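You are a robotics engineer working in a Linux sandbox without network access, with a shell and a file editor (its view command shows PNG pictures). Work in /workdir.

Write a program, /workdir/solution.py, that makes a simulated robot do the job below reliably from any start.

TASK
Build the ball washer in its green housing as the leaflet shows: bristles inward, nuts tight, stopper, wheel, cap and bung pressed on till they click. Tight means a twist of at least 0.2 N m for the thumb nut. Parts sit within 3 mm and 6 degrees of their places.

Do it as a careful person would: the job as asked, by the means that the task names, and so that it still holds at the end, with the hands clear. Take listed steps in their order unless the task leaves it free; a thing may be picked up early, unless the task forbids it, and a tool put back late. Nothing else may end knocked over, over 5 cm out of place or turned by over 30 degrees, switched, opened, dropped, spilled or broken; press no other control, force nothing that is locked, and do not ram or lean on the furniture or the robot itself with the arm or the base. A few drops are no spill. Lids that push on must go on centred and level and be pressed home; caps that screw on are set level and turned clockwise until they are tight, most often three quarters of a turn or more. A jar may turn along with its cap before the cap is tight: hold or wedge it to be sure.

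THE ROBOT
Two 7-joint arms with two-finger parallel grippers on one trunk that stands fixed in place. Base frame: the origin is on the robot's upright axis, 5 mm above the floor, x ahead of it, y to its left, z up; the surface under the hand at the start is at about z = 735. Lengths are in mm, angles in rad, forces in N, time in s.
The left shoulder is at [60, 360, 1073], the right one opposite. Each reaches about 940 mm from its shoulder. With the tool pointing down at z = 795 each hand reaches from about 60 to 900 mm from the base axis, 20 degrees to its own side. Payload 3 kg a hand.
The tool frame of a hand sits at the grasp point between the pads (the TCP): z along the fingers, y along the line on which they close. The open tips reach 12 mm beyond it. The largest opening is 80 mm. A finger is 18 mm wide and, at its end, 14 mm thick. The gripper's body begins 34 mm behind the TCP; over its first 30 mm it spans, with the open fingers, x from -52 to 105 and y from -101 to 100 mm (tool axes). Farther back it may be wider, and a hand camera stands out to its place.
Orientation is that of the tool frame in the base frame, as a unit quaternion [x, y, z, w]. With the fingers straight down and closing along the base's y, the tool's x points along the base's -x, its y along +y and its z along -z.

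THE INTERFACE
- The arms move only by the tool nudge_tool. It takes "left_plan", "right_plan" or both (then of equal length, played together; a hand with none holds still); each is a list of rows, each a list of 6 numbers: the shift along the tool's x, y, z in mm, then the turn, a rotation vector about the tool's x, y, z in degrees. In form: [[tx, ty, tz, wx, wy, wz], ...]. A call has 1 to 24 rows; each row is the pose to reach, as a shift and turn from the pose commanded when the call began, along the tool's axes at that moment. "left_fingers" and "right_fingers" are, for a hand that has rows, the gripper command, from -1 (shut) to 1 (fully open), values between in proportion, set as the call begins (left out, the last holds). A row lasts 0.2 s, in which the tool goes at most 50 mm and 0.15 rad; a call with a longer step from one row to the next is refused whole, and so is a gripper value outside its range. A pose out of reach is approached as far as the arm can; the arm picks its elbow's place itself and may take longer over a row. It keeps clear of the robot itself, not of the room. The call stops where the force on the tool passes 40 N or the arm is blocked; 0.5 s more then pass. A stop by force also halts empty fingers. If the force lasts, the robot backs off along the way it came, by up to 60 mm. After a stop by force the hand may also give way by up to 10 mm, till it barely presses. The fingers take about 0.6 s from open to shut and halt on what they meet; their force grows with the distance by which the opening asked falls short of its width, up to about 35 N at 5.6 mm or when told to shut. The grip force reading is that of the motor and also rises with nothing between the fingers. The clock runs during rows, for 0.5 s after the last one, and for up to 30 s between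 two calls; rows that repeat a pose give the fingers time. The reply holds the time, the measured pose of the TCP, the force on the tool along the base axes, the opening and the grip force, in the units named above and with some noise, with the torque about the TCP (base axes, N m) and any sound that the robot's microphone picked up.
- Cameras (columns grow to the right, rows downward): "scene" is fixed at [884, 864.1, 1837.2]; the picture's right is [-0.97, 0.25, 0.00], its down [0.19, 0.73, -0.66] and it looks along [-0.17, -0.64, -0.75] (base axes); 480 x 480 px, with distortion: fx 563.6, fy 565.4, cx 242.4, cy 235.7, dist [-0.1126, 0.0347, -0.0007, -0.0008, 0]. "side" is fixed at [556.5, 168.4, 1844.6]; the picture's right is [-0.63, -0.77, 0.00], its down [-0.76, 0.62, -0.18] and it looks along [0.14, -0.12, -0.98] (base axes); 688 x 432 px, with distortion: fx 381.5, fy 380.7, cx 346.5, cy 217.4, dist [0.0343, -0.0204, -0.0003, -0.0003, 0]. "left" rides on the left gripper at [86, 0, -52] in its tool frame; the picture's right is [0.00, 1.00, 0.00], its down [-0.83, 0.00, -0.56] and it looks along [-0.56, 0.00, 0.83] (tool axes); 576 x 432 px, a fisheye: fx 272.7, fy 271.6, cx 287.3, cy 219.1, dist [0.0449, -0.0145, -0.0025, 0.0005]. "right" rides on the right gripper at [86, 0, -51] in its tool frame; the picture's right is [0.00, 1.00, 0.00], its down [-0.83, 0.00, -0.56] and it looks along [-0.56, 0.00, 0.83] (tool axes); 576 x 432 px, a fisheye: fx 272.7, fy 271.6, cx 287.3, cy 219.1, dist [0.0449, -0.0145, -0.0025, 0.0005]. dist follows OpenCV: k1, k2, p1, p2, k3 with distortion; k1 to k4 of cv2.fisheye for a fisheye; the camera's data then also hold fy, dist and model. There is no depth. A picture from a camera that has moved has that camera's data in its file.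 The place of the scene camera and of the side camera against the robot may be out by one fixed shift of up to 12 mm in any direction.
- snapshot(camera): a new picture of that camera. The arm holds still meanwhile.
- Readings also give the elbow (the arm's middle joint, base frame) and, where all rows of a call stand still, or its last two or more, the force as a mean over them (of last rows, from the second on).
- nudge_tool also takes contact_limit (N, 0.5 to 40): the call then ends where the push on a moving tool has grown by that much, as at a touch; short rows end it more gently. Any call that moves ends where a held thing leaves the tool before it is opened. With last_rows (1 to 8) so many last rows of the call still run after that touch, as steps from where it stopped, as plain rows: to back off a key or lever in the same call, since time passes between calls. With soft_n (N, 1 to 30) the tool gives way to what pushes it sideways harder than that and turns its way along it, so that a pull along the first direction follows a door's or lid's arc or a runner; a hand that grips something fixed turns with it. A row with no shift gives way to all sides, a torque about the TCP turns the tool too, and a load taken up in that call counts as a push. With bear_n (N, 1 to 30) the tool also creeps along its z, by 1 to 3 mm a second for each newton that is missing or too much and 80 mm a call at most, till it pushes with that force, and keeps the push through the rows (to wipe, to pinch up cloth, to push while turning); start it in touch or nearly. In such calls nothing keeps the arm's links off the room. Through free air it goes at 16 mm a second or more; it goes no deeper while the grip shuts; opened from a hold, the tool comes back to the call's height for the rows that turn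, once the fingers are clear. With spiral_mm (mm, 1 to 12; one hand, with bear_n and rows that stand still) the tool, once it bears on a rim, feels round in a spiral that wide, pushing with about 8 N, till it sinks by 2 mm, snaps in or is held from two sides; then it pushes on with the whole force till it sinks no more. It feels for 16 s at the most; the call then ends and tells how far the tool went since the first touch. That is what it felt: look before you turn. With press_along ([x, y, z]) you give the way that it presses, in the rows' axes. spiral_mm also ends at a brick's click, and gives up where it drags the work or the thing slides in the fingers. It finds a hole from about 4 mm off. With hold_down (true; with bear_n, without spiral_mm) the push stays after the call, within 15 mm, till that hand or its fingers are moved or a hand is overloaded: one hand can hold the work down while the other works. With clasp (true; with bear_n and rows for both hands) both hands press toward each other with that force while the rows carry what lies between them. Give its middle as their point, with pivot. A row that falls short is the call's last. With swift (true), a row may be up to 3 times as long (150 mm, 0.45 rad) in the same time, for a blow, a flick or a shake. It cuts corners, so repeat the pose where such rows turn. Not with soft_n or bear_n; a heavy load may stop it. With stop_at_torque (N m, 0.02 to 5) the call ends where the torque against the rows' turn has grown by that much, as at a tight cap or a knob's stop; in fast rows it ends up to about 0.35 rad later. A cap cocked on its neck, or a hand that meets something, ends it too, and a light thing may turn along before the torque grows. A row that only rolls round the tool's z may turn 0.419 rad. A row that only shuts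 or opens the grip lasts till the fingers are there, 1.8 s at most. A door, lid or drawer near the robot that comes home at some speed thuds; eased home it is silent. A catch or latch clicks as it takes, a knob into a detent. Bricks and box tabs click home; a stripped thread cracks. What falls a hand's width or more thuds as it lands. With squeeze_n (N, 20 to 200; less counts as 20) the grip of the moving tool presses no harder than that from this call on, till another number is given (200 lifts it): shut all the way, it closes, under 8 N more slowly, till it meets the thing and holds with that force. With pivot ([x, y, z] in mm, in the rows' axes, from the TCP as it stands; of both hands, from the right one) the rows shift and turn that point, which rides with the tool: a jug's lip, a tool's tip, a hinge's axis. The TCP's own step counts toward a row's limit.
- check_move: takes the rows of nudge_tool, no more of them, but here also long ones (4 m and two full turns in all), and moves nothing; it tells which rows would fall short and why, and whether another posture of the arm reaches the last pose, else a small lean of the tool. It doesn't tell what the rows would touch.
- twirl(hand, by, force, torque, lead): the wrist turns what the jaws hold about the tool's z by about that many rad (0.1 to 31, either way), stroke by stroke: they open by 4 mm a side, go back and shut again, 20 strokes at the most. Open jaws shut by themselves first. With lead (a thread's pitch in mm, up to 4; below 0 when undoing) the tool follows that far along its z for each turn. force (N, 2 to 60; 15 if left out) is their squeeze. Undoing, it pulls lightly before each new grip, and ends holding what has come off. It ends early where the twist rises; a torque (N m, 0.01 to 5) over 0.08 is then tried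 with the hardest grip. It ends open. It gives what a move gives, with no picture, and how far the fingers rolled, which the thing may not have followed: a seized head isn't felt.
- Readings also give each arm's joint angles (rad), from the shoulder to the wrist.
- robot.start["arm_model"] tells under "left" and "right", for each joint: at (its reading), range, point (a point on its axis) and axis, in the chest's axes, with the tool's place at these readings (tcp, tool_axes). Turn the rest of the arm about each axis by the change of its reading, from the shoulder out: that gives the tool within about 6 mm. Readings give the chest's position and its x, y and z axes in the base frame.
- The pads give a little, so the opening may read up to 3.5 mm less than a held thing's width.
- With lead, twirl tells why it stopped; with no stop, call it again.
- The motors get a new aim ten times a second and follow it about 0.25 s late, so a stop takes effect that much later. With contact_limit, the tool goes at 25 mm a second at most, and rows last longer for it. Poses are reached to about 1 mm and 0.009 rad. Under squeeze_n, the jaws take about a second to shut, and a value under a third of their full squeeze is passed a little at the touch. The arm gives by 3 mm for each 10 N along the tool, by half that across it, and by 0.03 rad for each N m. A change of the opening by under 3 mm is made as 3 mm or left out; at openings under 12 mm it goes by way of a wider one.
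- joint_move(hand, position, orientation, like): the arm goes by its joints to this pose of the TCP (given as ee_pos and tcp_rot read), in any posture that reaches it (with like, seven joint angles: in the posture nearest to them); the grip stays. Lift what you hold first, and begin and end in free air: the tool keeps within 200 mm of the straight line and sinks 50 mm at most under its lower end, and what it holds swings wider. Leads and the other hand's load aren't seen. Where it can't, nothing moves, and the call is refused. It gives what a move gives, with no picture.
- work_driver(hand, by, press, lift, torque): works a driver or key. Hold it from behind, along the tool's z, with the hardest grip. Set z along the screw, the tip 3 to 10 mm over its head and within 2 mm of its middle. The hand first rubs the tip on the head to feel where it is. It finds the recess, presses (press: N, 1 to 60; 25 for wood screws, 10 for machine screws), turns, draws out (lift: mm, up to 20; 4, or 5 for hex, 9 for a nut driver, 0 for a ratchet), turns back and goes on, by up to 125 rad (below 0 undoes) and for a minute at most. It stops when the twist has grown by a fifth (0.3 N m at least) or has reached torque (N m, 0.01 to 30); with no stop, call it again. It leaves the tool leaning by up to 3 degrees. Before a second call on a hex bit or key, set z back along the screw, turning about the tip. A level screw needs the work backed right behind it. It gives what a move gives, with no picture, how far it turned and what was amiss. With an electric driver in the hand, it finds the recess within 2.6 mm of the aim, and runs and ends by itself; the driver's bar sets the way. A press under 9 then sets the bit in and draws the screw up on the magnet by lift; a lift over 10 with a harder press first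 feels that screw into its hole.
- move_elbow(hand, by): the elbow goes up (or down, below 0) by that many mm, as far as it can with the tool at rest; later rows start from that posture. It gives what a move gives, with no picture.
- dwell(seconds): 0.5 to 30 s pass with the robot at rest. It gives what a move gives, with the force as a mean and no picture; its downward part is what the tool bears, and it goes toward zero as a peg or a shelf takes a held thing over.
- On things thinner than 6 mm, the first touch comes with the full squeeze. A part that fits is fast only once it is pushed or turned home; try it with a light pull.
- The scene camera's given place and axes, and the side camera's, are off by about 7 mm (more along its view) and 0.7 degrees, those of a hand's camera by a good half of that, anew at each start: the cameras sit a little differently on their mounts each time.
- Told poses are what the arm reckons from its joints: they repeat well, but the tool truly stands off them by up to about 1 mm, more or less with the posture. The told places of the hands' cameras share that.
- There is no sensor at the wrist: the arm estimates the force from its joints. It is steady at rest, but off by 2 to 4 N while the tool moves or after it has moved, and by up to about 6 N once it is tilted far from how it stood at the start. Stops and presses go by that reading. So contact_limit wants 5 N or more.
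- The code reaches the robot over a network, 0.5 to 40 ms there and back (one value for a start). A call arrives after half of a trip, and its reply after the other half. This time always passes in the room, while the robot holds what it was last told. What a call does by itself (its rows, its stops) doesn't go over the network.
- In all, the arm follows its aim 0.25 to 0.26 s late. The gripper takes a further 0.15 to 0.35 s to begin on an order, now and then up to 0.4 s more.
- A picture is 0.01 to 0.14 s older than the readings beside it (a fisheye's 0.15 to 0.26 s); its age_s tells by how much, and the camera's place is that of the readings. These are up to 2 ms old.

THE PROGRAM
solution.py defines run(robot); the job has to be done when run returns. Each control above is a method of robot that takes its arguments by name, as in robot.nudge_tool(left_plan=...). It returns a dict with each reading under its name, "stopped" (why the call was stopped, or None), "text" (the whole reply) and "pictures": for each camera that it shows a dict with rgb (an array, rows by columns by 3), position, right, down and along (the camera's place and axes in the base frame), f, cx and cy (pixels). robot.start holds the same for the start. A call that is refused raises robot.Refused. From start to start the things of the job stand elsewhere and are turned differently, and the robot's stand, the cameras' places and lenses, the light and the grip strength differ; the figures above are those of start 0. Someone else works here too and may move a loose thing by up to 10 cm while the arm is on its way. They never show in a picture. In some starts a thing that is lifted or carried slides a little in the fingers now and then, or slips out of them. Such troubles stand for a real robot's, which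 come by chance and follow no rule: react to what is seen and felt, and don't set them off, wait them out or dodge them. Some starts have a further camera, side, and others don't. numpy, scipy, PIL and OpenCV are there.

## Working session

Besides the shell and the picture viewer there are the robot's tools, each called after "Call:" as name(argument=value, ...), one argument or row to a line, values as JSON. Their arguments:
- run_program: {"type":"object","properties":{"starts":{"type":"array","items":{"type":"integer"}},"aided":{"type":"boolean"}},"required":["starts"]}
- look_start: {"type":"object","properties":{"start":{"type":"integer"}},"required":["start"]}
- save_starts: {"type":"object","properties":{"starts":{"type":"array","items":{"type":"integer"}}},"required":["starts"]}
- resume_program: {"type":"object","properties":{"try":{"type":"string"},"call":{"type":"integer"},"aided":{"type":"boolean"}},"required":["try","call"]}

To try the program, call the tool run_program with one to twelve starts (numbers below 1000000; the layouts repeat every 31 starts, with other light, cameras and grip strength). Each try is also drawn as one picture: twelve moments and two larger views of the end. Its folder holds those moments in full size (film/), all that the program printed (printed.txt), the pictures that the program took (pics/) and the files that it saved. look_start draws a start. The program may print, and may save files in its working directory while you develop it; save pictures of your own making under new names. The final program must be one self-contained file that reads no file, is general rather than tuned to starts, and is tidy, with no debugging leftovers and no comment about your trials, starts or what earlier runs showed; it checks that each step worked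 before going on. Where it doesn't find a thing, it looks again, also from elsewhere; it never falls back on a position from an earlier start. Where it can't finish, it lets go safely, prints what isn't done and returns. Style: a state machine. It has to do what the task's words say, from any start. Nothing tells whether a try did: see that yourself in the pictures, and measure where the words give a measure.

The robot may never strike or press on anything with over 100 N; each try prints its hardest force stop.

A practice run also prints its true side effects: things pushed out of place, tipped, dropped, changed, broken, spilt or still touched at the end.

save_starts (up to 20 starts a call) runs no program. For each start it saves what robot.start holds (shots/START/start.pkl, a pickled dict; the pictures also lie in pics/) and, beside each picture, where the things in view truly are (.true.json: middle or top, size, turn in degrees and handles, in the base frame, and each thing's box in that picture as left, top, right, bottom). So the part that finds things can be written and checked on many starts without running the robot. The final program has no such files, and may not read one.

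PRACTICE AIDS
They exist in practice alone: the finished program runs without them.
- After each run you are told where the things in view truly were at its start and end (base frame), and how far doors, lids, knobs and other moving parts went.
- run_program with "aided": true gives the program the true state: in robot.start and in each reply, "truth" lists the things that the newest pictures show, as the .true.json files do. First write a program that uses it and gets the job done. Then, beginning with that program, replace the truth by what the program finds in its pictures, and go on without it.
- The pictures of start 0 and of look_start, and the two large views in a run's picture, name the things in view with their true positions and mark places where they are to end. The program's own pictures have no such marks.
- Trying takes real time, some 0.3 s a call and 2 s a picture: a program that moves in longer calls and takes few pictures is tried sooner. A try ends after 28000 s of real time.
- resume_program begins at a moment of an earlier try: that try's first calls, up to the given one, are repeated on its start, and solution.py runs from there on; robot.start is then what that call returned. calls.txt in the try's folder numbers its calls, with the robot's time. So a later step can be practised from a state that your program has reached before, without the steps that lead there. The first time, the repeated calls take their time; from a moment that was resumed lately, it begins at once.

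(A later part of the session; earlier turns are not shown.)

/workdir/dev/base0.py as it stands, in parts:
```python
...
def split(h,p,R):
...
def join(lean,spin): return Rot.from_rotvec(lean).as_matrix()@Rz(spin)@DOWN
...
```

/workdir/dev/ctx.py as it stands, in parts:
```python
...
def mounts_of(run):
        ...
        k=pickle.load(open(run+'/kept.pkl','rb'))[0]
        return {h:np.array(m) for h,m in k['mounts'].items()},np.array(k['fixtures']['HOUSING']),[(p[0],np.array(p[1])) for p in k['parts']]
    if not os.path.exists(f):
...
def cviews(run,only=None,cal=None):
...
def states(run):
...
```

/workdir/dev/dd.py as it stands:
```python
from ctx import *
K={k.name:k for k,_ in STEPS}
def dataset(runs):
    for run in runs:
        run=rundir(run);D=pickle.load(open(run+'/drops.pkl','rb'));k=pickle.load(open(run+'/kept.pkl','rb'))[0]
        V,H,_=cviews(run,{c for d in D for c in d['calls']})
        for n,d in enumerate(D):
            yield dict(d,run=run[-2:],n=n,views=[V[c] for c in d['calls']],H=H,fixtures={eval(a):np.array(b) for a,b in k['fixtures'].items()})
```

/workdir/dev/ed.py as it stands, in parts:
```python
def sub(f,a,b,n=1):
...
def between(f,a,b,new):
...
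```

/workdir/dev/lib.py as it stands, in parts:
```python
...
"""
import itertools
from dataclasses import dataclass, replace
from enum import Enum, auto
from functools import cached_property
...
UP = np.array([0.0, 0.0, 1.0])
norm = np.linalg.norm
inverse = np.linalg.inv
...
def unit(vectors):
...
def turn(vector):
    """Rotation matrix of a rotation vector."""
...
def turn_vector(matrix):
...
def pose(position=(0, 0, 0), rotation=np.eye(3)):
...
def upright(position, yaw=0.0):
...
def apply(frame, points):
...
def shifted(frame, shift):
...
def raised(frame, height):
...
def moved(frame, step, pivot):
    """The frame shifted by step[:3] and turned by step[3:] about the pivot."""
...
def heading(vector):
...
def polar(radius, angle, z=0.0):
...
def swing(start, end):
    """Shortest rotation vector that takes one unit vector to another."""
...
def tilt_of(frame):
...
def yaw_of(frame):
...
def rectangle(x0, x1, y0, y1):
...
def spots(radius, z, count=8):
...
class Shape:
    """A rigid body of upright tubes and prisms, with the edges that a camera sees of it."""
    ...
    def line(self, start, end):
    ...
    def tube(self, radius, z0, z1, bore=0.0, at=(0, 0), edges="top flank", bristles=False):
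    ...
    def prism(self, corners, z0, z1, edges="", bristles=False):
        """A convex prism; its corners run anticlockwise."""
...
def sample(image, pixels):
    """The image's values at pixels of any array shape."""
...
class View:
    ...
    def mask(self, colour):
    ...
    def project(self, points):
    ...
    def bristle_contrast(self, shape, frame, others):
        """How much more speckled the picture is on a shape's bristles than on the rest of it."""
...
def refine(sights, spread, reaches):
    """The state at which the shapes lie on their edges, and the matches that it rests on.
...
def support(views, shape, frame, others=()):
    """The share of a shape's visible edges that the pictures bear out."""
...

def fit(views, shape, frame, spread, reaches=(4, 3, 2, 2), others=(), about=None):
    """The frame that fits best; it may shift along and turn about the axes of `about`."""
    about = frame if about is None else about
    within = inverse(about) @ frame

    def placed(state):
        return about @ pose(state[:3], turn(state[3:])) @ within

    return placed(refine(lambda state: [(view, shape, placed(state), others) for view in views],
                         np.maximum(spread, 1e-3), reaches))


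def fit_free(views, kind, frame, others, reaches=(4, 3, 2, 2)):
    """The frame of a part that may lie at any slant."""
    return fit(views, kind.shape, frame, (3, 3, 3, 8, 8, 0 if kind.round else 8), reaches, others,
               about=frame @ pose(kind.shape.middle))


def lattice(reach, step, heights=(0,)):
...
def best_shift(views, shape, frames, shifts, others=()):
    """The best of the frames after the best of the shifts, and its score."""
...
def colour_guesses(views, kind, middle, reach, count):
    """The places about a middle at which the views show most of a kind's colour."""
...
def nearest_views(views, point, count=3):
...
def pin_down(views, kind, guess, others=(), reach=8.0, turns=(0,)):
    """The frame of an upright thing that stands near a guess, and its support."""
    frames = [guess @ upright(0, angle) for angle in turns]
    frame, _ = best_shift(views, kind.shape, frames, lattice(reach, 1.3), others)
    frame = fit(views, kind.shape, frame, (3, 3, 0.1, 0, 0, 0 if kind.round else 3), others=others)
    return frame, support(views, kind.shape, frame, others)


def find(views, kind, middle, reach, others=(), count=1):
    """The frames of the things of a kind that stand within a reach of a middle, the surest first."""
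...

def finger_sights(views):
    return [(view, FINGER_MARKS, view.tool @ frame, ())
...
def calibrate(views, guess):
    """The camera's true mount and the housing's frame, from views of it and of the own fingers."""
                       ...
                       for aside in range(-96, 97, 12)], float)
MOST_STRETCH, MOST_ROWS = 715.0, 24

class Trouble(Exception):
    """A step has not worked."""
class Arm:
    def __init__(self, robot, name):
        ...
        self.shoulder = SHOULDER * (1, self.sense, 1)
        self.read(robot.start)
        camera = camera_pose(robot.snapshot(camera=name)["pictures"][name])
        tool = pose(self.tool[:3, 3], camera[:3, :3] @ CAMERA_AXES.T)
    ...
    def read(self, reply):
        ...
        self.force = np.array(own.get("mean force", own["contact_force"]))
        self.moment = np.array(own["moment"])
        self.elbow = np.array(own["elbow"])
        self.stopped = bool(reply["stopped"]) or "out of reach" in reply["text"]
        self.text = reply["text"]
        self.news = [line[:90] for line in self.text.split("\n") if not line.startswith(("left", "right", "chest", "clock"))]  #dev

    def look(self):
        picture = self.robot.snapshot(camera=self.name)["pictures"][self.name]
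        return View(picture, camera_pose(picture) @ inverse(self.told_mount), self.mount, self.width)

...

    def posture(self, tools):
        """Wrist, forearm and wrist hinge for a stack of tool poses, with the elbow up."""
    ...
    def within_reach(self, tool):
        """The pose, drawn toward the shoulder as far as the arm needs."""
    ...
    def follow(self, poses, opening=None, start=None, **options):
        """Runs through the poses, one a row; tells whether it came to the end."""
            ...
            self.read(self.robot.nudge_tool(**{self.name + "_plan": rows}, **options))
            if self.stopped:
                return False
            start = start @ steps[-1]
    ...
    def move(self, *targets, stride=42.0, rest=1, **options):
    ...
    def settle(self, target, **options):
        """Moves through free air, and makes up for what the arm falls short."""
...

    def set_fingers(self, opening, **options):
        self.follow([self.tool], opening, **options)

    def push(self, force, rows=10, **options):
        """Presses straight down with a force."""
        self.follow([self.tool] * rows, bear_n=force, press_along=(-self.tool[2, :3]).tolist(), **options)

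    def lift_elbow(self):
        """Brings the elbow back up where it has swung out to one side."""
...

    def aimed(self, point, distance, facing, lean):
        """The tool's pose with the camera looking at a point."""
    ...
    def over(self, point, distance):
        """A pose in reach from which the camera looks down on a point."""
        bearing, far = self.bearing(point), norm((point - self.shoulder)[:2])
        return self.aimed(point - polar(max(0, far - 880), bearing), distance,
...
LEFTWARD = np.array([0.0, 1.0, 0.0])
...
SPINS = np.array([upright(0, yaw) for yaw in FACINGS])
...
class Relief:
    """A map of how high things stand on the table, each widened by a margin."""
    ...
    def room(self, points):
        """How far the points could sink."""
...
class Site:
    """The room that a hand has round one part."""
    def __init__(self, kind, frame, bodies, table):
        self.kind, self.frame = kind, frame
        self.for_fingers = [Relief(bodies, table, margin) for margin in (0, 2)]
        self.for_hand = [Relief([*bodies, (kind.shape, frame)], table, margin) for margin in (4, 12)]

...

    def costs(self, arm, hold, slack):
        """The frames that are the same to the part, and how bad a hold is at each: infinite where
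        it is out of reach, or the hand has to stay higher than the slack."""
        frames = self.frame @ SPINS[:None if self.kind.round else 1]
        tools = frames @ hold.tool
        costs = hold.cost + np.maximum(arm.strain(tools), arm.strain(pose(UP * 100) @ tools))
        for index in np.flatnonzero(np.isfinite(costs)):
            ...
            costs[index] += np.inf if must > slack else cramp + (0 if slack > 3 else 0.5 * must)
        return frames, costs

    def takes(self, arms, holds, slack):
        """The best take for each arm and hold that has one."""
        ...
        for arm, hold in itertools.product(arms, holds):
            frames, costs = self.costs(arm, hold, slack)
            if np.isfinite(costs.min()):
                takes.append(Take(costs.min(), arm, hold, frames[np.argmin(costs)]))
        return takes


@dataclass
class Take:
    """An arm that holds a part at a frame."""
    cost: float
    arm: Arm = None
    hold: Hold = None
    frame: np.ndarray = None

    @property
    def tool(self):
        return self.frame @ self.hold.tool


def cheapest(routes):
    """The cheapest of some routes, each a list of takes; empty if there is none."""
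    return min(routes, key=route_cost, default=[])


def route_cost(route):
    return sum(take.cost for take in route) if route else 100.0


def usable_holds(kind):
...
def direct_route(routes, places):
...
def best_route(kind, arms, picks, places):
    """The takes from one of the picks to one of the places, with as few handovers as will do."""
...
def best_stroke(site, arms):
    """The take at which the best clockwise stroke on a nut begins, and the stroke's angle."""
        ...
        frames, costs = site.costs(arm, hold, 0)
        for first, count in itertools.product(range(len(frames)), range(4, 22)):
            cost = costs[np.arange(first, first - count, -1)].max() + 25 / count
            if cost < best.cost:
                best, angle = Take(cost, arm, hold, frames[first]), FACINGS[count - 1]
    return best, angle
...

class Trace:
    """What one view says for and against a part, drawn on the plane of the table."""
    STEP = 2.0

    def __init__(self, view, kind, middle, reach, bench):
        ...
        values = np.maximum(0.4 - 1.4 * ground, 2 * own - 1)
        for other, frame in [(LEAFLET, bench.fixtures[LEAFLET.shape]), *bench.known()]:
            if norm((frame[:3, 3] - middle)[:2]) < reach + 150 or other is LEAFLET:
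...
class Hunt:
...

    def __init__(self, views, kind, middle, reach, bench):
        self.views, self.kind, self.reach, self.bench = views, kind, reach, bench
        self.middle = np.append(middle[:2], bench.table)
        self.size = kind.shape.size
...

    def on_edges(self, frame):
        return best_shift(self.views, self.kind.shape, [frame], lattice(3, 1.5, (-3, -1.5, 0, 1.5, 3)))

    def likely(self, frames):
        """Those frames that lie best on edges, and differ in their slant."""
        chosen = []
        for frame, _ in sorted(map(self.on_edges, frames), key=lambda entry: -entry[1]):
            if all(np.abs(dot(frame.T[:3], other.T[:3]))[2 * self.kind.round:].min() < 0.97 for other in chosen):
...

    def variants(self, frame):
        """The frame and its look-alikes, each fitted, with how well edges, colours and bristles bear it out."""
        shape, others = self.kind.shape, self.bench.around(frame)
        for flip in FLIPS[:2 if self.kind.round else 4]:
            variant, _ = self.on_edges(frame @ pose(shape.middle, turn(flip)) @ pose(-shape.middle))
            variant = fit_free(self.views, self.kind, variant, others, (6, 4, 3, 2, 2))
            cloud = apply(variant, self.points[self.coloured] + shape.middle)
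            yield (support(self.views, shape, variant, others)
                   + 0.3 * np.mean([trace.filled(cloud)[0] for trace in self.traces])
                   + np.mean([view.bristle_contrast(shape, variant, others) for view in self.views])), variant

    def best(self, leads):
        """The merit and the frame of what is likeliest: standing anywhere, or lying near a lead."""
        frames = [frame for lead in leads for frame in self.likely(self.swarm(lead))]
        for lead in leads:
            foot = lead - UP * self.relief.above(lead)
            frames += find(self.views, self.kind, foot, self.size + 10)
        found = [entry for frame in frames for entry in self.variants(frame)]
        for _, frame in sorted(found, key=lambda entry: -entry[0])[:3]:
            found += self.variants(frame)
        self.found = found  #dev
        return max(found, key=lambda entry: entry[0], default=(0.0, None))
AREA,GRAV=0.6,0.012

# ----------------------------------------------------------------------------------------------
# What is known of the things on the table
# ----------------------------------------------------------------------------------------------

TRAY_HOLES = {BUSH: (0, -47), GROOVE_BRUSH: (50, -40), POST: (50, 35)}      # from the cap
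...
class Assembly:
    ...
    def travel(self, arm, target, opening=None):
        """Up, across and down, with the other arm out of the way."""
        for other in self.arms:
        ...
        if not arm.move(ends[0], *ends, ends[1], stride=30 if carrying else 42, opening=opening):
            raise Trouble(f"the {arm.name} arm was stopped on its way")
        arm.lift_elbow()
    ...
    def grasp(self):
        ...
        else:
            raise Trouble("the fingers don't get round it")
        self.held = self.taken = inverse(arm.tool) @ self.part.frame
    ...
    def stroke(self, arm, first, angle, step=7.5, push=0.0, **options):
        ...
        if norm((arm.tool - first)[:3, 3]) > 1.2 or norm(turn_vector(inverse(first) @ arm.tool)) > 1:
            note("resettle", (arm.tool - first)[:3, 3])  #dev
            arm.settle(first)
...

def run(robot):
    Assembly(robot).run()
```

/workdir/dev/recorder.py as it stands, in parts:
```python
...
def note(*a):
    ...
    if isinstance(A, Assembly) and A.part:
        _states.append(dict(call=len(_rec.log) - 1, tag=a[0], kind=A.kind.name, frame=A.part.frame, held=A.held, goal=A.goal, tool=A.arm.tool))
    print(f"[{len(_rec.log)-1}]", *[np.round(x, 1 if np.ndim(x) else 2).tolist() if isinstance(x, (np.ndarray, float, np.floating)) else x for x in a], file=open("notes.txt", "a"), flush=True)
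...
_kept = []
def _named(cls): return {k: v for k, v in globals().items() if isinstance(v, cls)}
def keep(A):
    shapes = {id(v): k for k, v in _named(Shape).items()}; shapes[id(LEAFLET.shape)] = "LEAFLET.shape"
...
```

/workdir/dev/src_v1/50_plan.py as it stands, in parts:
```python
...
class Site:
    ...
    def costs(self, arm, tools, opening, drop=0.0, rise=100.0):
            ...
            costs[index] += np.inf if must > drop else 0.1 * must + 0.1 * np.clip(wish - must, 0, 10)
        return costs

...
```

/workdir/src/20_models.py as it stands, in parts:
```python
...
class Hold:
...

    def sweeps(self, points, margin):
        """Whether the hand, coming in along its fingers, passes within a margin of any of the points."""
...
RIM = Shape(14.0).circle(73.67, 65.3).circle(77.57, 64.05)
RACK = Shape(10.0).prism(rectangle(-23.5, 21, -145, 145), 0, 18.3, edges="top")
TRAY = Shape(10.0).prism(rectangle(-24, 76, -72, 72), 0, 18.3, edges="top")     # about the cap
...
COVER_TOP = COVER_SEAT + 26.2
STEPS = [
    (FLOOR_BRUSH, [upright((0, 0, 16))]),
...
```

```bash
cd /workdir && cat > src/70_machine.py <<'E'

# ----------------------------------------------------------------------------------------------
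# The state machine
# ----------------------------------------------------------------------------------------------

WORK_AREA = np.array([740.0, 0.0, 735.0])
RUN_DOWN, TIGHT = 5.3, 0.22     # turns that leave a nut just loose; the twist of a tight one (N m)
PICK_SLACK = 2.0
MOST_SETBACKS = 6


class State(Enum):
    SURVEY = auto()
    CHOOSE = auto()
    SEARCH = auto()
    DRAW_FREE = auto()
    APPROACH = auto()
    GRASP = auto()
    ROUTE = auto()
    HAND_OVER = auto()
    CARRY = auto()
    INSERT = auto()
    RELEASE = auto()
    PRESS = auto()
    VERIFY = auto()
    SCREW = auto()
    TIGHTEN = auto()
    RECOVER = auto()
    PUT_DOWN = auto()
    FINISH = auto()
    DONE = auto()


class Assembly:
    """Each state is a method that returns the next state, or raises Trouble."""

    def __init__(self, robot):
        self.robot = robot
        self.arms = [Arm(robot, "right"), Arm(robot, "left")]
        self.arm = self.arms[0]             # the one at work
        self.bench = self.part = self.seat = None
        self.route = []                     # the takes by which the part gets to its seat
        self.hold = None                    # how it lies in the hand, while it is held
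        self.goal = None                    # its frame on the seat
        self.setbacks, self.misses = Counter(), 0

    def run(self):
        state = State.SURVEY
        while state is not State.DONE:
            try:
                state = getattr(self, state.name.lower())()
            except (Trouble, self.robot.Refused) as trouble:
                print(f"{state.name.lower()}{f' ({self.kind.name})' if self.part else ''}: {trouble}")
                note("TROUBLE", state.name, str(trouble), self.arm.news)  #dev
                self.setbacks[self.part] += 1
                state = State.RECOVER if self.setbacks[self.part] < MOST_SETBACKS + 3 else State.FINISH

    @property
    def kind(self):
        return self.part.kind

    @property
    def held_frame(self):
        return self.arm.tool @ inverse(self.hold.tool)

    # ---- getting about

    def clear(self, arm, tools):
        """The least room under the hand and its load at any of the poses."""
        relief = Relief(self.bench.bodies(self.part if arm.load else None), self.bench.table, 12)
        below = box_skin((-9, 9), (-55, 55), (0, TIP), 12)
        if arm.load:
            below = np.vstack([below, apply(inverse(self.hold.tool), self.kind.shape.skin)])
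        return min(relief.room(np.vstack([arm.skin(tool), apply(tool, below)])) for tool in tools)

    def travel(self, arm, target, opening=None):
        """Up, across and down, with the other arm out of the way."""
        for other in self.arms:
            if other is not arm and target is not arm.rest and norm((other.tool - other.rest)[:3, 3]) > 20:
                self.travel(other, other.rest)
        level = max(arm.tool[2, 3], target[2, 3])
        if self.bench:
            ends = [raised(tool, level - tool[2, 3]) for tool in (arm.tool, target)]
            level += 15 - self.clear(arm, arm.way(*ends, stride=20))
        ends = [arm.within_reach(raised(tool, max(0.0, level - tool[2, 3]))) for tool in (arm.tool, target)]
        if not arm.move(ends[0], *ends, ends[1], stride=30 if arm.load else 42, opening=opening):
            if arm.fell_short:
                arm.unwind()
            raise Trouble(f"the {arm.name} arm was stopped on its way")
        arm.lift_elbow()
        arm.settle(target, stride=25)

    def look_from(self, arm, tool):
        if self.bench:
            tool = raised(tool, max(0, 30 - self.clear(arm, [tool]), self.bench.table + 130 - tool[2, 3]))
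        self.travel(arm, arm.within_reach(tool), opening=80)
        return arm.look()

    def look_round(self, point, distance):
        """Views of a point from three sides."""
        arm = min(self.arms, key=lambda arm: arm.distance(point) - 80 * (arm is self.arm))
        return [self.look_from(arm, tool) for tool in arm.round(point, distance)]

    # ---- finding things

    def survey(self):
        views = [self.look_from(arm, arm.aimed(WORK_AREA - 200 * arm.sense * LEFTWARD, 380, 180, -5))
                 for arm in self.arms[::-1]]
        guesses = colour_guesses(views, BODY, WORK_AREA, 520, 2)
        if not guesses:
            raise Trouble("no housing in sight")
        housing, _ = guesses[self.setbacks[None] % len(guesses)]
        views, frames = [], []
        for arm in sorted(self.arms, key=lambda arm: arm.distance(housing[:3, 3]) > 900):
            close = [self.look_from(arm, tool) for tool in arm.round(housing[:3, 3], 270)]
            mount, frame = calibrate(close, housing)
            note("housing", frame[:3, 3], yaw_of(frame), support(close, HOUSING, frame))  #dev
            if support(close, HOUSING, frame) < 0.45:
                raise Trouble("the green thing is not the housing")
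            if not frames or arm.distance(frame[:3, 3]) < 900:
                frames.append(frame)
            mean = np.mean(frames, axis=0)
            arm.mount, housing = mount, upright(mean[:3, 3], yaw_of(mean))
            *places, last = places_beside(housing, arm.sense)
            tools = [*(arm.over(place, 285) for place in places), arm.aimed(last, 305, arm.bearing(last) + 175, 0)]
            views += [close[-1], *(self.look_from(arm, tool) for tool in tools)]
        self.bench = Bench(housing)
        self.bench.take_stock(views)
        note("missing", [p.kind.name for p in self.bench.parts if p.lost])  #dev
        return State.CHOOSE

    def search(self):
        """Looks for a lost part: where it was last, then all over the table."""
        part, bench, tried = self.part, self.bench, []
        places = [part.frame[:3, 3], bench.housing[:3, 3],
                  *(place for arm in self.arms for place in places_beside(bench.housing, arm.sense)[:3])]
        for place in sorted(places, key=lambda place: norm(place - places[0])):
            place = np.append(place[:2], bench.table)
            for lead in Hunt(self.look_round(place, 300), part, place, 220, bench).promising():
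                if all(norm(lead - other) > 15 for other in tried):
                    tried.append(lead)
                    merit, frame = Hunt(self.look_round(lead, 215), part, lead, 30, bench).best([lead])
                    note("hunt", part.kind.name, lead, merit, frame[:3, 3], tilt_of(frame))  #dev
                    if merit > SURE:
                        part.frame, part.lost = frame, False
                        bench.note_if_seated(part)
                        return State.CHOOSE
        self.setbacks[part] += MOST_SETBACKS // 2
        raise Trouble("it is nowhere to be seen")

    def choose(self):
        """Takes up the next thing to do in the leaflet."""
        keep(self)  #dev
        bench = self.bench
        lost = [part for part in bench.parts if part.lost]
        if lost:
            self.part = lost[0]
            return State.SEARCH
        if sum(p.seat is not None for p in self.bench.parts) >= LAST: return State.FINISH  #dev
        if not bench.undone():
            return State.FINISH
        kind = bench.undone()[0]
        loose, seats = [part for part in bench.all_of(kind) if part.seat is None], bench.free_seats(kind)
        if not loose:
            self.part = min(bench.all_of(NUT), key=lambda nut: (nut.done, nut.turns >= RUN_DOWN))
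            return State.SCREW if self.part.turns < RUN_DOWN else State.TIGHTEN
        picks = {part: self.picks(part, kind.holds) for part in loose}
        places = [self.places(loose[0], seat, kind.holds) for seat in seats]
        routes = [{part: direct_route([[pick] for pick in picks[part]], takes) for part in loose} for takes in places]
        order = min(itertools.permutations(loose),
                    key=lambda order: sum(route_cost(row[part]) for row, part in zip(routes, order)))
        first = np.argmax([self.setbacks[part] for part in order])
        self.part, self.seat, holds = order[first], seats[first], usable_holds(kind)
        self.route = routes[first][self.part] or best_route(
            kind, self.arms, self.picks(self.part, holds), self.places(self.part, self.seat, holds))
        note("==", kind.name, self.seat[:2, 3], told(self.route))  #dev
        return State.APPROACH if self.route else State.DRAW_FREE

    def picks(self, part, holds):
        return self.bench.site(part, part.frame).takes(self.arms, holds, PICK_SLACK)

    def places(self, part, seat, holds, slack=0.0):
        return self.bench.site(part, self.bench.housing @ seat).takes(self.arms, holds, part.kind.drop + slack)

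    def fingertips_on(self, part):
        """Sets shut fingers lightly on the top of a part."""
        take = self.bench.site(part, part.frame).touch(self.arms)
        if take is None:
            raise Trouble("no hand gets at it")
        self.arm = take.arm
        self.travel(self.arm, raised(take.tool, 15), opening=0)
        self.arm.move(raised(take.tool, -12), stride=2.5, contact_limit=6)

    def draw_free(self):
        """Draws a part that no hand can pick up toward open ground."""
        self.fingertips_on(self.part)
        arm, way = self.arm, self.bench.open_ground(self.part)
        arm.move(shifted(arm.tool, way), stride=3, bear_n=6, press_along=arm.down)
        arm.move(raised(arm.tool, 40), stride=8)
        self.part.lost = True
        raise Trouble("it lay too awkwardly to be picked up")

    # ---- picking up

    def approach(self):
        """Comes down over the part, and looks whether it is still there."""
        pick, part = self.route[0], self.part
        self.arm, part.frame = pick.arm, pick.frame
        others, views = self.bench.around(part.frame, part), []
        self.travel(pick.arm, pick.arm.within_reach(pick.above(self.kind, 72)), opening=80)
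        for _ in range(2):
            if views:
                pick.arm.settle(pick.above(self.kind, 12), stride=20)
            views.append(pick.arm.look())
            pick.frame, share = pin_down(views, self.kind, part.frame, others, 3)
            note("seen", (pick.frame - part.frame)[:3, 3], share, tint(views[-1], self.kind, pick.frame))  #dev
            if share < 0.35:
                part.lost = True
                raise Trouble("it is no longer where it was")
        part.frame = part.taken_at = pick.frame
        return State.GRASP

    def grasp(self):
        arm, pick = self.arm, self.route[0]
        lack, _ = self.bench.site(self.part, pick.frame).lack(arm, pick.tool, pick.hold.opening)
        arm.set_fingers(pick.hold.opening)
        self.part.lost = True
        for aside in (0, 1, -1, 2, -2):
            arm.settle(pick.above(self.kind, 4) @ pose((0, aside, 0)))
            arm.move(raised(pick.tool, min(lack, PICK_SLACK)) @ pose((0, aside, 0)), stride=4, rest=2, contact_limit=8)
            if (arm.tool - pick.tool)[2, 3] < PICK_SLACK + 1:
                break
        else:
            raise Trouble("the fingers don't get round it")
        self.hold = pick.hold.shifted((inverse(pick.tool) @ arm.tool)[:3, 3] * (1, 0, 1))
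        arm.grip(pick.hold.width)
        note("width", arm.width, pick.hold.width, aside, lack)  #dev
        arm.move(shifted(arm.tool, 25 * (pick.frame[:3, 2] if tilt_of(pick.frame) < 45 else UP)), stride=6)
        self.misses = 0
        return State.ROUTE

    def see_held(self, *more_views):
        """Looks how the part lies in the hand; gives the view."""
        view = self.arm.look()
        old = self.hold  #dev
        self.hold = seen_hold([view, *more_views], self.kind, self.hold)
        note("held", (inverse(self.hold.tool) @ old.tool)[:3, 3], turn_vector(inverse(self.hold.tool) @ old.tool), *seen_hold.last)  #dev
        return view

    def route_on(self):
        """Plans the rest of the way anew if the part is not held as was meant."""
        self.see_held()
        if self.hold.differs(self.route[0].hold):
            places = self.places(self.part, self.seat, [self.hold], 1.5)
            if not any(place.arm is self.arm for place in places):
                places = self.places(self.part, self.seat, usable_holds(self.kind))
            self.route = best_route(self.kind, self.arms, [Take(0, self.arm, self.hold)], places)
            note("replan", told(self.route))  #dev
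            if not self.route:
                raise Trouble("it can't be put in as it lies in the hand")
        return State.CARRY if len(self.route) == 2 else State.HAND_OVER

    def hand_over(self):
        """Passes the part to the other hand, in the air before the housing."""
        start, give, take, *rest = self.route
        self.hold = replace(self.hold, tool=give.hold.tool @ inverse(start.hold.tool) @ self.hold.tool)
        give.frame = pose(self.bench.meeting_point() - give.frame[:3, :3] @ self.kind.shape.middle, give.frame[:3, :3])
        take.frame = give.frame
        self.travel(give.arm, give.frame @ self.hold.tool)
        try:
            take.arm.settle(take.behind(170), opening=80)
            views = []
            for distance in (80, 45):
                take.arm.settle(take.behind(distance), stride=20, contact_limit=12)
                views.append(take.arm.look())
            hands = [body for arm in self.arms for body in hand_bodies(arm.tool, arm.width)]
            seen = checked_frame([*views, give.arm.look()], self.kind, take.frame, hands)
            note("meet", (seen - take.frame)[:3, 3], turn_vector(inverse(take.frame) @ seen), checked_frame.last)  #dev
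            if norm(turn_vector(inverse(take.frame) @ seen)) > 12:
                self.hold = replace(self.hold, tool=inverse(seen) @ give.arm.tool)
                self.miss("it keeps turning in the hand")
                return State.ROUTE_ON
            take.frame = seen
            take.arm.settle(take.behind(35), opening=take.hold.opening)
            take.arm.settle(take.tool, stride=4, contact_limit=9)
            take.arm.grip(take.hold.width)
            give.arm.let_go(give.hold.opening)
            self.arm, self.hold, self.route = take.arm, take.hold, [take, *rest]
        finally:
            free, = (arm for arm in self.arms if arm is not self.arm)
            free.let_go(max(free.width, (give if free is give.arm else take).hold.opening))
            free.move(free.tool @ pose(-45 * UP), stride=8)
            parting = free.look()
            free.move(free.tool @ pose(-125 * UP))
        self.see_held(parting)
        return State.ROUTE_ON

    def miss(self, complaint):
        self.misses += 1
        if self.misses > 2:
            raise Trouble(complaint)

    # ---- putting in

    def over_goal(self, height):
        return raised(self.goal, height) @ self.hold.tool

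    def height(self):
        return (self.held_frame - self.goal)[2, 3]

    def carry(self):
        """Brings the part over its seat, as the same camera sees them both."""
        self.goal = self.route[-1].frame
        seat = inverse(self.bench.housing) @ self.goal
        self.travel(self.arm, self.over_goal(self.kind.entry + 25))
        for height in (8, 3):
            view = self.see_held()
            others = self.bench.around(self.goal, self.part)[1:] + [(self.kind.shape, self.held_frame)]
            housing = fit([view], HOUSING, self.bench.housing, (1, 1, 0.3, 0.03, 0.03, 0.1), others=others)
            note("goal", (housing @ seat - self.goal)[:3, 3], support([view], HOUSING, housing, others))  #dev
            self.goal = housing @ seat
            self.arm.settle(self.over_goal(self.kind.entry + height), stride=10)
        return State.INSERT

    def insert(self):
        """Lowers the part as far as the hand has room, and feels for the way in if it bears."""
        arm, kind = self.arm, self.kind
        lack, _ = self.bench.site(self.part, self.goal).lack(arm, self.over_goal(0), self.hold.opening)
        enough = max(lack, kind.proud) + (5 if kind is RING else 2.5)
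        arm.clicked = False
        arm.move(self.over_goal(lack or -6), stride=2.5, contact_limit=7)
        note("insert", lack, self.height(), arm.force)  #dev
        if self.height() > enough and kind is not RING:
            arm.push(10, spiral_mm=4 + self.misses)
            note("spiral", self.height(), arm.force)  #dev
        if self.height() > enough:
            arm.look()  #dev
            arm.move(raised(arm.tool, kind.entry + 10 - self.height()), stride=5)
            self.miss("it doesn't go in")
            return State.CARRY
        if kind.clicks:
            arm.push(30)
            note("push", self.height(), arm.force, arm.clicked)  #dev
        return State.RELEASE

    def release(self):
        arm, part = self.arm, self.part
        arm.ease_off()
        arm.let_go(self.hold.opening)
        part.frame = raised(self.goal, 0 if arm.clicked else self.kind.proud)
        arm.move(raised(arm.tool, 45), stride=8, rest=2)
        return State.PRESS if self.kind.clicks and not arm.clicked else State.VERIFY

    def press(self):
        """Presses a part home with shut fingers, where the grip could not."""
        for arm in self.arms:
            arm.clicked = False
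        self.fingertips_on(self.part)
        self.arm.move(raised(self.arm.tool, -20), stride=0.8, contact_limit=30)
        clicked = self.arm.clicked
        note("press", self.arm.force, clicked)  #dev
        self.arm.move(raised(self.arm.tool, 45), stride=8, rest=2)
        self.arm.set_fingers(80)
        if not clicked:
            raise Trouble("it did not click")
        return State.VERIFY

    def sits(self, frame):
        """Whether the part is seen at a frame, from where the hand is or else from all round."""
        others = self.bench.around(frame, self.part)
        return (seen_at([self.arm.look()], self.kind, frame, others)
                or seen_at(self.look_round(apply(frame, self.kind.shape.middle), 200), self.kind, frame, others))

    def verify(self):
        if not self.sits(raised(self.goal, NUT.proud * (self.kind is NUT))):
            raise Trouble("it doesn't sit in its place")
        self.bench.build_in(self.part, self.seat)
        return State.CHOOSE

    # ---- the thumb nuts

    def reach_for_nut(self):
        """Brings open fingers round the nut; gives the first pose of a stroke and its angle."""
        take, angle = best_stroke(self.bench.site(self.part, self.part.frame), self.arms)
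        if not angle:
            raise Trouble("no hand has room to turn it")
        note("stroke", told([take]), angle)  #dev
        self.arm, self.hold = take.arm, take.hold
        self.travel(self.arm, raised(take.tool, 30), opening=self.hold.opening)
        self.arm.settle(take.tool, stride=4, contact_limit=10)
        return take.tool, angle

    def stroke(self, first, angle, step=7.5, push=0.0, **options):
        """Turns the nut clockwise and comes back open; tells whether the turn came to its end."""
        def poses(start, end, step):
            angles = np.linspace(start, end, int(abs(end - start) / step - 1e-6) + 2)[1:]
            return [moved(first, np.append((0, 0, 0), -UP * angle), self.part.frame[:3, 3]) for angle in angles]

        arm = self.arm
        if norm((arm.tool - first)[:3, 3]) > 1.2 or norm(turn_vector(inverse(first) @ arm.tool)) > 1:
            note("resettle", (arm.tool - first)[:3, 3])  #dev
            arm.settle(first)
        arm.set_fingers(0)
        forth = [raised(tool, -push) for tool in poses(0, angle, step)]
        ended = arm.follow(forth, start=first, **options)
        note("turn", ended, arm.width, arm.force, truth_of(NUT, arm.tool))  #dev
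        last = forth[-1] if ended else arm.tool
        angle = (yaw_of(first) - yaw_of(last) + 90) % 360 - 90
        self.part.turns += angle / 360
        arm.set_fingers(self.hold.opening)
        if not arm.follow(poses(angle, 0, 7.5) + [first], start=last):
            raise Trouble("the fingers caught beside it")
        return ended

    def screw(self):
        """Runs a nut down but leaves it loose, so that the cover is drawn on level."""
        nut, (first, angle) = self.part, self.reach_for_nut()
        while nut.turns < RUN_DOWN:
            if not self.stroke(first, min(angle, 360 * (RUN_DOWN - nut.turns) + 5), push=1.5 if nut.turns < 1 else 0.2):
                raise Trouble("it doesn't run on its stud")
        self.arm.move(raised(self.arm.tool, 30), stride=8)
        return State.CHOOSE

    def tighten(self):
        """Turns a nut till it stops three strokes in a row, then till the pads slip on it."""
        first, angle = self.reach_for_nut()
        for _ in range(int(np.ceil(500 / angle))):
            self.stroke(first, angle, step=5)
        stops = 0
        for _ in range(25):
            stops = 0 if self.stroke(first, min(angle, 48), step=2, stop_at_torque=TIGHT) else stops + 1
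            if stops == 3:
                break
        else:
            raise Trouble("it doesn't get tight")
        for _ in range(3):
            self.stroke(first, min(angle, 48), step=1)
        self.arm.move(raised(self.arm.tool, 45), stride=8, rest=2)
        if not self.sits(self.part.frame):
            raise Trouble("it isn't down on the cover")
        self.part.done = True
        return State.CHOOSE

    # ---- trouble, and the end

    def recover(self):
        """Lets things come to rest and frees the hand."""
        arm, reply = self.arm, self.robot.dwell(seconds=2)
        for each in self.arms:
            each.read(reply)
        if arm.load and arm.width > 3:
            return State.PUT_DOWN
        if arm.load:
            self.part.frame = self.held_frame
        arm.let_go(min(80, arm.width + 4))
        if self.bench:
            arm.move(arm.within_reach(raised(arm.tool, max(0, 20 - self.clear(arm, [arm.tool])))), stride=8)
        if self.setbacks[self.part] >= MOST_SETBACKS:
            return State.FINISH
        return State.CHOOSE if self.bench else State.SURVEY

    def put_down(self):
        """Sets the part back where it was taken, or else where another one stood."""
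        arm, bench = self.arm, self.bench
        for frame in [self.part.taken_at, *bench.vacant_places(self.part)]:
            for take in bench.site(self.part, frame).takes([arm], [self.hold], 8):
                self.travel(arm, raised(take.tool, 30))
                arm.move(raised(take.tool, -8), stride=2.5, contact_limit=6)
                self.part.frame = self.held_frame
                arm.ease_off()
                arm.let_go(self.hold.opening)
                arm.move(take.above(self.kind, 20), stride=8)
                return State.RECOVER
        raise Trouble("there is no room to put it down")

    def finish(self):
        for arm in sorted(self.arms, key=lambda arm: not arm.load):
            try:
                if arm.load:
                    arm.move(raised(arm.tool, self.bench.table - arm.tool[2, 3]), stride=4, contact_limit=6)
                    arm.let_go(self.hold.opening)
                self.travel(arm, arm.rest)
            except (Trouble, self.robot.Refused) as trouble:
                print(f"finish: {trouble}")
        undone = self.bench.undone() if self.bench else list(STEPS)
        print("Not done: " + ", ".join(kind.name for kind in undone) if undone else "The ball washer is built.")
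        return State.DONE


def run(robot):
    Assembly(robot).run()
E
sed -i 's/State\.ROUTE$/State.ROUTE_ON/; s/    ROUTE = auto/    ROUTE_ON = auto/' src/70_machine.py
cat > src/60_bench.py <<'E'

# ----------------------------------------------------------------------------------------------
# What is known of the things on the table
# ----------------------------------------------------------------------------------------------

TRAY_HOLES = {BUSH: (0, -47), GROOVE_BRUSH: (50, -40), POST: (50, 35)}      # from the cap's hole
HOLDER_HEIGHT = Shape(300.0).tube(900, 0, 18, edges="")                     # hides the feet of what stands in one


def places_beside(housing, sense):
    """Points to look at, on the right (sense 1) or left (-1) half of the table."""
    return apply(upright(housing[:3, 3], heading(housing[:3, 3])),
                 [(x, y * sense, 0) for x, y in ((-110, -190), (50, -250), (20, -400), (-90, -290))])


@dataclass(eq=False)
class Part:
    kind: Kind
    frame: np.ndarray
    lost: bool = False              # it has not been seen since it was at that frame
    taken_at: np.ndarray = None
    seat: np.ndarray = None         # set once it is built in
    turns: float = 0.0              # how far a nut has been screwed on
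    done: bool = False


class Bench:
    def __init__(self, housing):
        self.housing = housing
        self.table = housing[2, 3]
        self.fixtures = [(HOUSING, housing)]
        self.leaflet = []
        self.parts = []

    def known(self, without=None):
        return self.leaflet + [(part.kind, part.frame) for part in self.parts if part is not without and not part.lost]

    def bodies(self, without=None):
        return self.fixtures + [(kind.shape, frame) for kind, frame in self.known(without)]

    def around(self, frame, without=None):
        """The bodies that may hide something at a frame."""
        return [(shape, place) for shape, place in self.bodies(without)
                if shape is not LEAFLET.shape and norm((place - frame)[:2, 3]) < 210]

    def site(self, part, frame):
        return Site(part.kind, frame, self.bodies(part), self.table)

    def all_of(self, kind):
        return [part for part in self.parts if part.kind is kind]

    def free_seats(self, kind):
        return [seat for seat in STEPS[kind] if all(part.seat is not seat for part in self.parts)]

    def undone(self):
        return [kind for kind in STEPS if not all(part.done for part in self.all_of(kind))]

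    def build_in(self, part, seat):
        part.frame, part.seat, part.lost, part.done = self.housing @ seat, seat, False, part.kind is not NUT

    def note_if_seated(self, part):
        """A part that needs neither pressing nor screwing may have slid into its place by itself."""
        for seat in [] if part.kind.proud else self.free_seats(part.kind):
            off, middle = inverse(self.housing @ seat) @ part.frame, part.kind.shape.middle
            angle = tilt_of(off) if part.kind.round else norm(turn_vector(off))
            if norm(apply(off, middle) - middle) < 2.5 and angle < 4:
                self.build_in(part, seat)

    def meeting_point(self):
        x, y = self.housing[:2, 3] - polar(140, heading(self.housing[:3, 3]))[:2]
        return np.array([min(x, 610), np.clip(y, -120, 120), self.table + 250])

    def vacant_places(self, part):
        """Where parts stood on the bare table before they were built in."""
        return [upright((*other.taken_at[:2, 3], self.table), yaw) for other in self.parts
                if other.seat is not None and other.taken_at is not None and other.taken_at[2, 3] < self.table + 2
                and other.kind.shape.size > 0.8 * part.kind.shape.size for yaw in (0, 120, 240)]

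    def open_ground(self, part):
        """A short way from a part to where least stands about, and not outward."""
        relief, middle = Relief(self.bodies(part), self.table, 10), apply(part.frame, part.kind.shape.middle)
        about = np.vstack([spots(radius, 0, 16) for radius in (5, 15, 30, 60, 100)])
        return max(spots(45, 0, 16), key=lambda way: relief.above(middle + way + about).mean()
                   - 0.2 * max(0, norm((middle + way - self.housing[:3, 3])[:2]) - 200))

    def take_stock(self, views):
        """Finds the leaflet, the holders and the parts; what isn't found counts as lost."""
        behind = self.housing[:3, 3] + polar(260, heading(self.housing[:3, 3]))
        self.leaflet = [(LEAFLET, frame) for frame, _ in colour_guesses(views, LEAFLET, behind, 200, 1)]
        for again, (kind, seats) in itertools.product((False, True), STEPS.items()):
            if len(self.all_of(kind)) < len(seats) and kind not in TRAY_HOLES:
                self.parts = [part for part in self.parts if part.kind is not kind]
                others = [(HOLDER_HEIGHT, self.housing)] * bool(kind.stands) + self.bodies() * again
                frames = find(views, kind, self.housing[:3, 3] + UP * kind.stands, 600, others, len(seats))
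                self.parts += [Part(kind, frame) for frame in frames]
        self.find_rack()
        self.find_tray(views)
        self.parts += [Part(kind, self.housing, lost=True)
                       for kind, seats in STEPS.items() for _ in seats[len(self.all_of(kind)):]]

    def find_rack(self):
        brushes = self.all_of(STIFF_BRUSH) + self.all_of(SOFT_BRUSH)
        if len(brushes) > 2:
            feet = sorted((part.frame[:3, 3] for part in brushes), key=lambda foot: foot[1])
            yaw = heading(feet[-1] - feet[0]) - 90
            for part in brushes:
                part.frame = upright(part.frame[:3, 3], yaw)
                self.fixtures.append((RACK_SLOT, raised(part.frame, -part.kind.stands)))

    def find_tray(self, views):
        for cap, bung in zip(self.all_of(CAP), self.all_of(BUNG)):
            tray = upright((*cap.frame[:2, 3], self.table), heading((bung.frame - cap.frame)[:3, 3]) - 90)
            self.fixtures.append((TRAY, tray))
            for kind, hole in TRAY_HOLES.items():
                guess = tray @ pose((*hole, kind.stands))
                frame, share = pin_down(nearest_views(views, guess[:3, 3]), kind, guess, [(TRAY, tray)])
                if share > 0.35:
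                    self.parts.append(Part(kind, frame))

E
cd dev && python - <<'E'
from ed import *
sub('00','import itertools\n','import itertools\nfrom collections import Counter\n')
s=open('/workdir/src/20_models.py').read()
i=s.index('STEPS = [');import re
s=s[:i]+re.sub(r'    \((\w+), (.*)\),\n',r'    \1: \2,\n',s[i:]).replace('STEPS = [','STEPS = {').replace('\n]\n','\n}\n');open('/workdir/src/20_models.py','w').write(s)
between('20','RACK = ','TRAY = ','RACK_SLOT = Shape(10.0).prism(rectangle(-23.5, 21, -27.5, 27.5), 0, 18.3)\n')
sub('20',', 0, 18.3, edges="top")',', 0, 18.3)')
sub('20','''    def sweeps(self''','''    def shifted(self, shift):
        return replace(self, tool=self.tool @ pose(shift))

    def differs(self, other):
        change = inverse(other.tool) @ self.tool
        return norm(change[:3, 3]) > 3 or norm(turn_vector(change)) > 5

    def sweeps(self''')
sub('50','''        return self.frame @ self.hold.tool
''','''        return self.frame @ self.hold.tool

    def behind(self, distance):
        return self.tool @ pose(-distance * UP)

    def above(self, kind, room):
        """The tool's pose with its fingertips that far over the part, ready to come down round it."""
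        closing = self.tool[:3, 1]
        tips = apply(self.tool, [(side * PAD_HALF, 0, TIP) for side in (1, -1)])
        rise = apply(self.frame, kind.shape.skin)[:, 2].max() + room - tips[:, 2].min()
        return shifted(self.tool, rise * unit(UP - closing * closing[2]))
''')
sub('50','''        return takes

''','''        return takes

    def touch(self, arms):
        """The best take with shut fingertips on the part's top, or None."""
        top = np.append(apply(self.frame, self.kind.shape.middle)[:2], apply(self.frame, self.kind.shape.skin)[:, 2].max())
        self.frames = pose(top) @ SPINS
        holds = [replace(hold, tool=shifted(hold.tool, -apply(hold.tool, (0, 0, TIP)) * (1, 1, 0)), cost=4 * hold.cost)
                 for hold in from_above(0, 0, margin=0)]
        return min(self.takes(arms, holds, 0), key=lambda take: take.cost, default=None)

''')
sub('50','''        self.kind, self.frame = kind, frame
''','''        self.kind, self.frame = kind, frame
        self.frames = frame @ SPINS[:None if kind.round else 1]     # all the same to the part
''')
between('50','    def costs(self','        costs = hold.cost','''    def costs(self, arm, hold, slack):
        """How bad a hold is at each of the frames: infinite where it is out of reach, or where the
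        hand has to stay higher than the slack."""
        tools = self.frames @ hold.tool
''')
sub('50','return frames, costs','return costs')
sub('50','frames, costs = s','costs = s',2)
sub('50','hold, frames[np.argmin','hold, self.frames[np.argmin')
sub('50','range(len(frames))','range(len(costs))')
sub('50','hold, frames[first]','hold, site.frames[first]')
# arm
sub('40','''        self.read(robot.start)
''','''        self.load = 0.0             # the width of what it carries
        self.clicked = False
        self.read(robot.start)
''')
between('40','        self.moment = ','    def look(self)','''        self.elbow = np.array(own["elbow"])
        self.fell_short = "out of reach" in reply["text"]
        self.stopped = bool(reply["stopped"]) or self.fell_short
        self.clicked |= any(sound in str(reply.get("heard")) for sound in ("snap", "click"))
        self.news = [line[:90] for line in reply["text"].split("\\n") if not line.startswith(("left", "right", "chest", "clock"))]  #dev

''')
sub('40','''    def posture(self''','''    def distance(self, point):
        return norm((point - self.shoulder)[:2])

    @property
    def down(self):
        return (-self.tool[2, :3]).tolist()

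    def posture(self''')
sub('40','''            if self.stopped:
''','''            if self.width < self.load - 4:
                raise Trouble("it slipped out of the fingers")
            if self.stopped:
''')
sub('40','press_along=(-self.tool[2, :3]).tolist()','press_along=self.down')
between('40','    def set_fingers','    def push','''    def set_fingers(self, opening):
        self.follow([self.tool], opening)

    def grip(self, width):
        self.set_fingers(0)
        if abs(self.width + 1 - width) > 4:
            raise Trouble(f"the fingers shut to {self.width:.0f} mm, not {width:.0f}")
        self.load = self.width

    def ease_off(self):
        """Rises till the tool no longer presses down."""
        self.move(raised(self.tool, max(0, self.force[2] - 2) / 1.9))

    def let_go(self, opening):
        self.load = 0.0
        self.set_fingers(opening)

''')
sub('40','''    def aimed(self''','''    def unwind(self):
        """Goes by the joints to an easy posture, from one in which it is stuck."""
        self.move(raised(self.tool, 50))
        self.read(self.robot.joint_move(
            hand=self.name, position=self.rest[:3, 3].tolist(), like=EASY_JOINTS,
            orientation=Rotation.from_matrix(self.rest[:3, :3]).as_quat().tolist()))

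    def aimed(self''')
sub('40','MOST_STRETCH, MOST_ROWS','EASY_JOINTS = [0.0, -0.1, 0.0, 2.25, 0.0, 1.0, 0.0]\nMOST_STRETCH, MOST_ROWS')
sub('40','self.bearing(point), norm((point - self.shoulder)[:2])','self.bearing(point), self.distance(point)')
open('/workdir/src/40_arm.py','a').write('''    def round(self, point, distance):
        """Three such poses, with the camera on different sides."""
        bearing = self.bearing(point)
        nearer = point - polar(max(0, self.distance(point) - 780), bearing)
        return [self.aimed(nearer, distance, bearing + 180, -8),
                self.aimed(nearer, distance, bearing - 90 * self.sense, 10), self.over(point, distance)]

''')
# vision
between('30','def fit(views','def fit_free','''def fit(views, shape, frame, spread, reaches=(4, 3, 2, 2), others=(), about=None):
    """The frame that fits best; it may shift along and turn about the axes of `about`.

    It holds for the arm of the first view; the other arm may stand a little off that one."""
    about = frame if about is None else about
    within = inverse(about) @ frame
    foreign = [view.mount is not views[0].mount for view in views]

    def sights(state):
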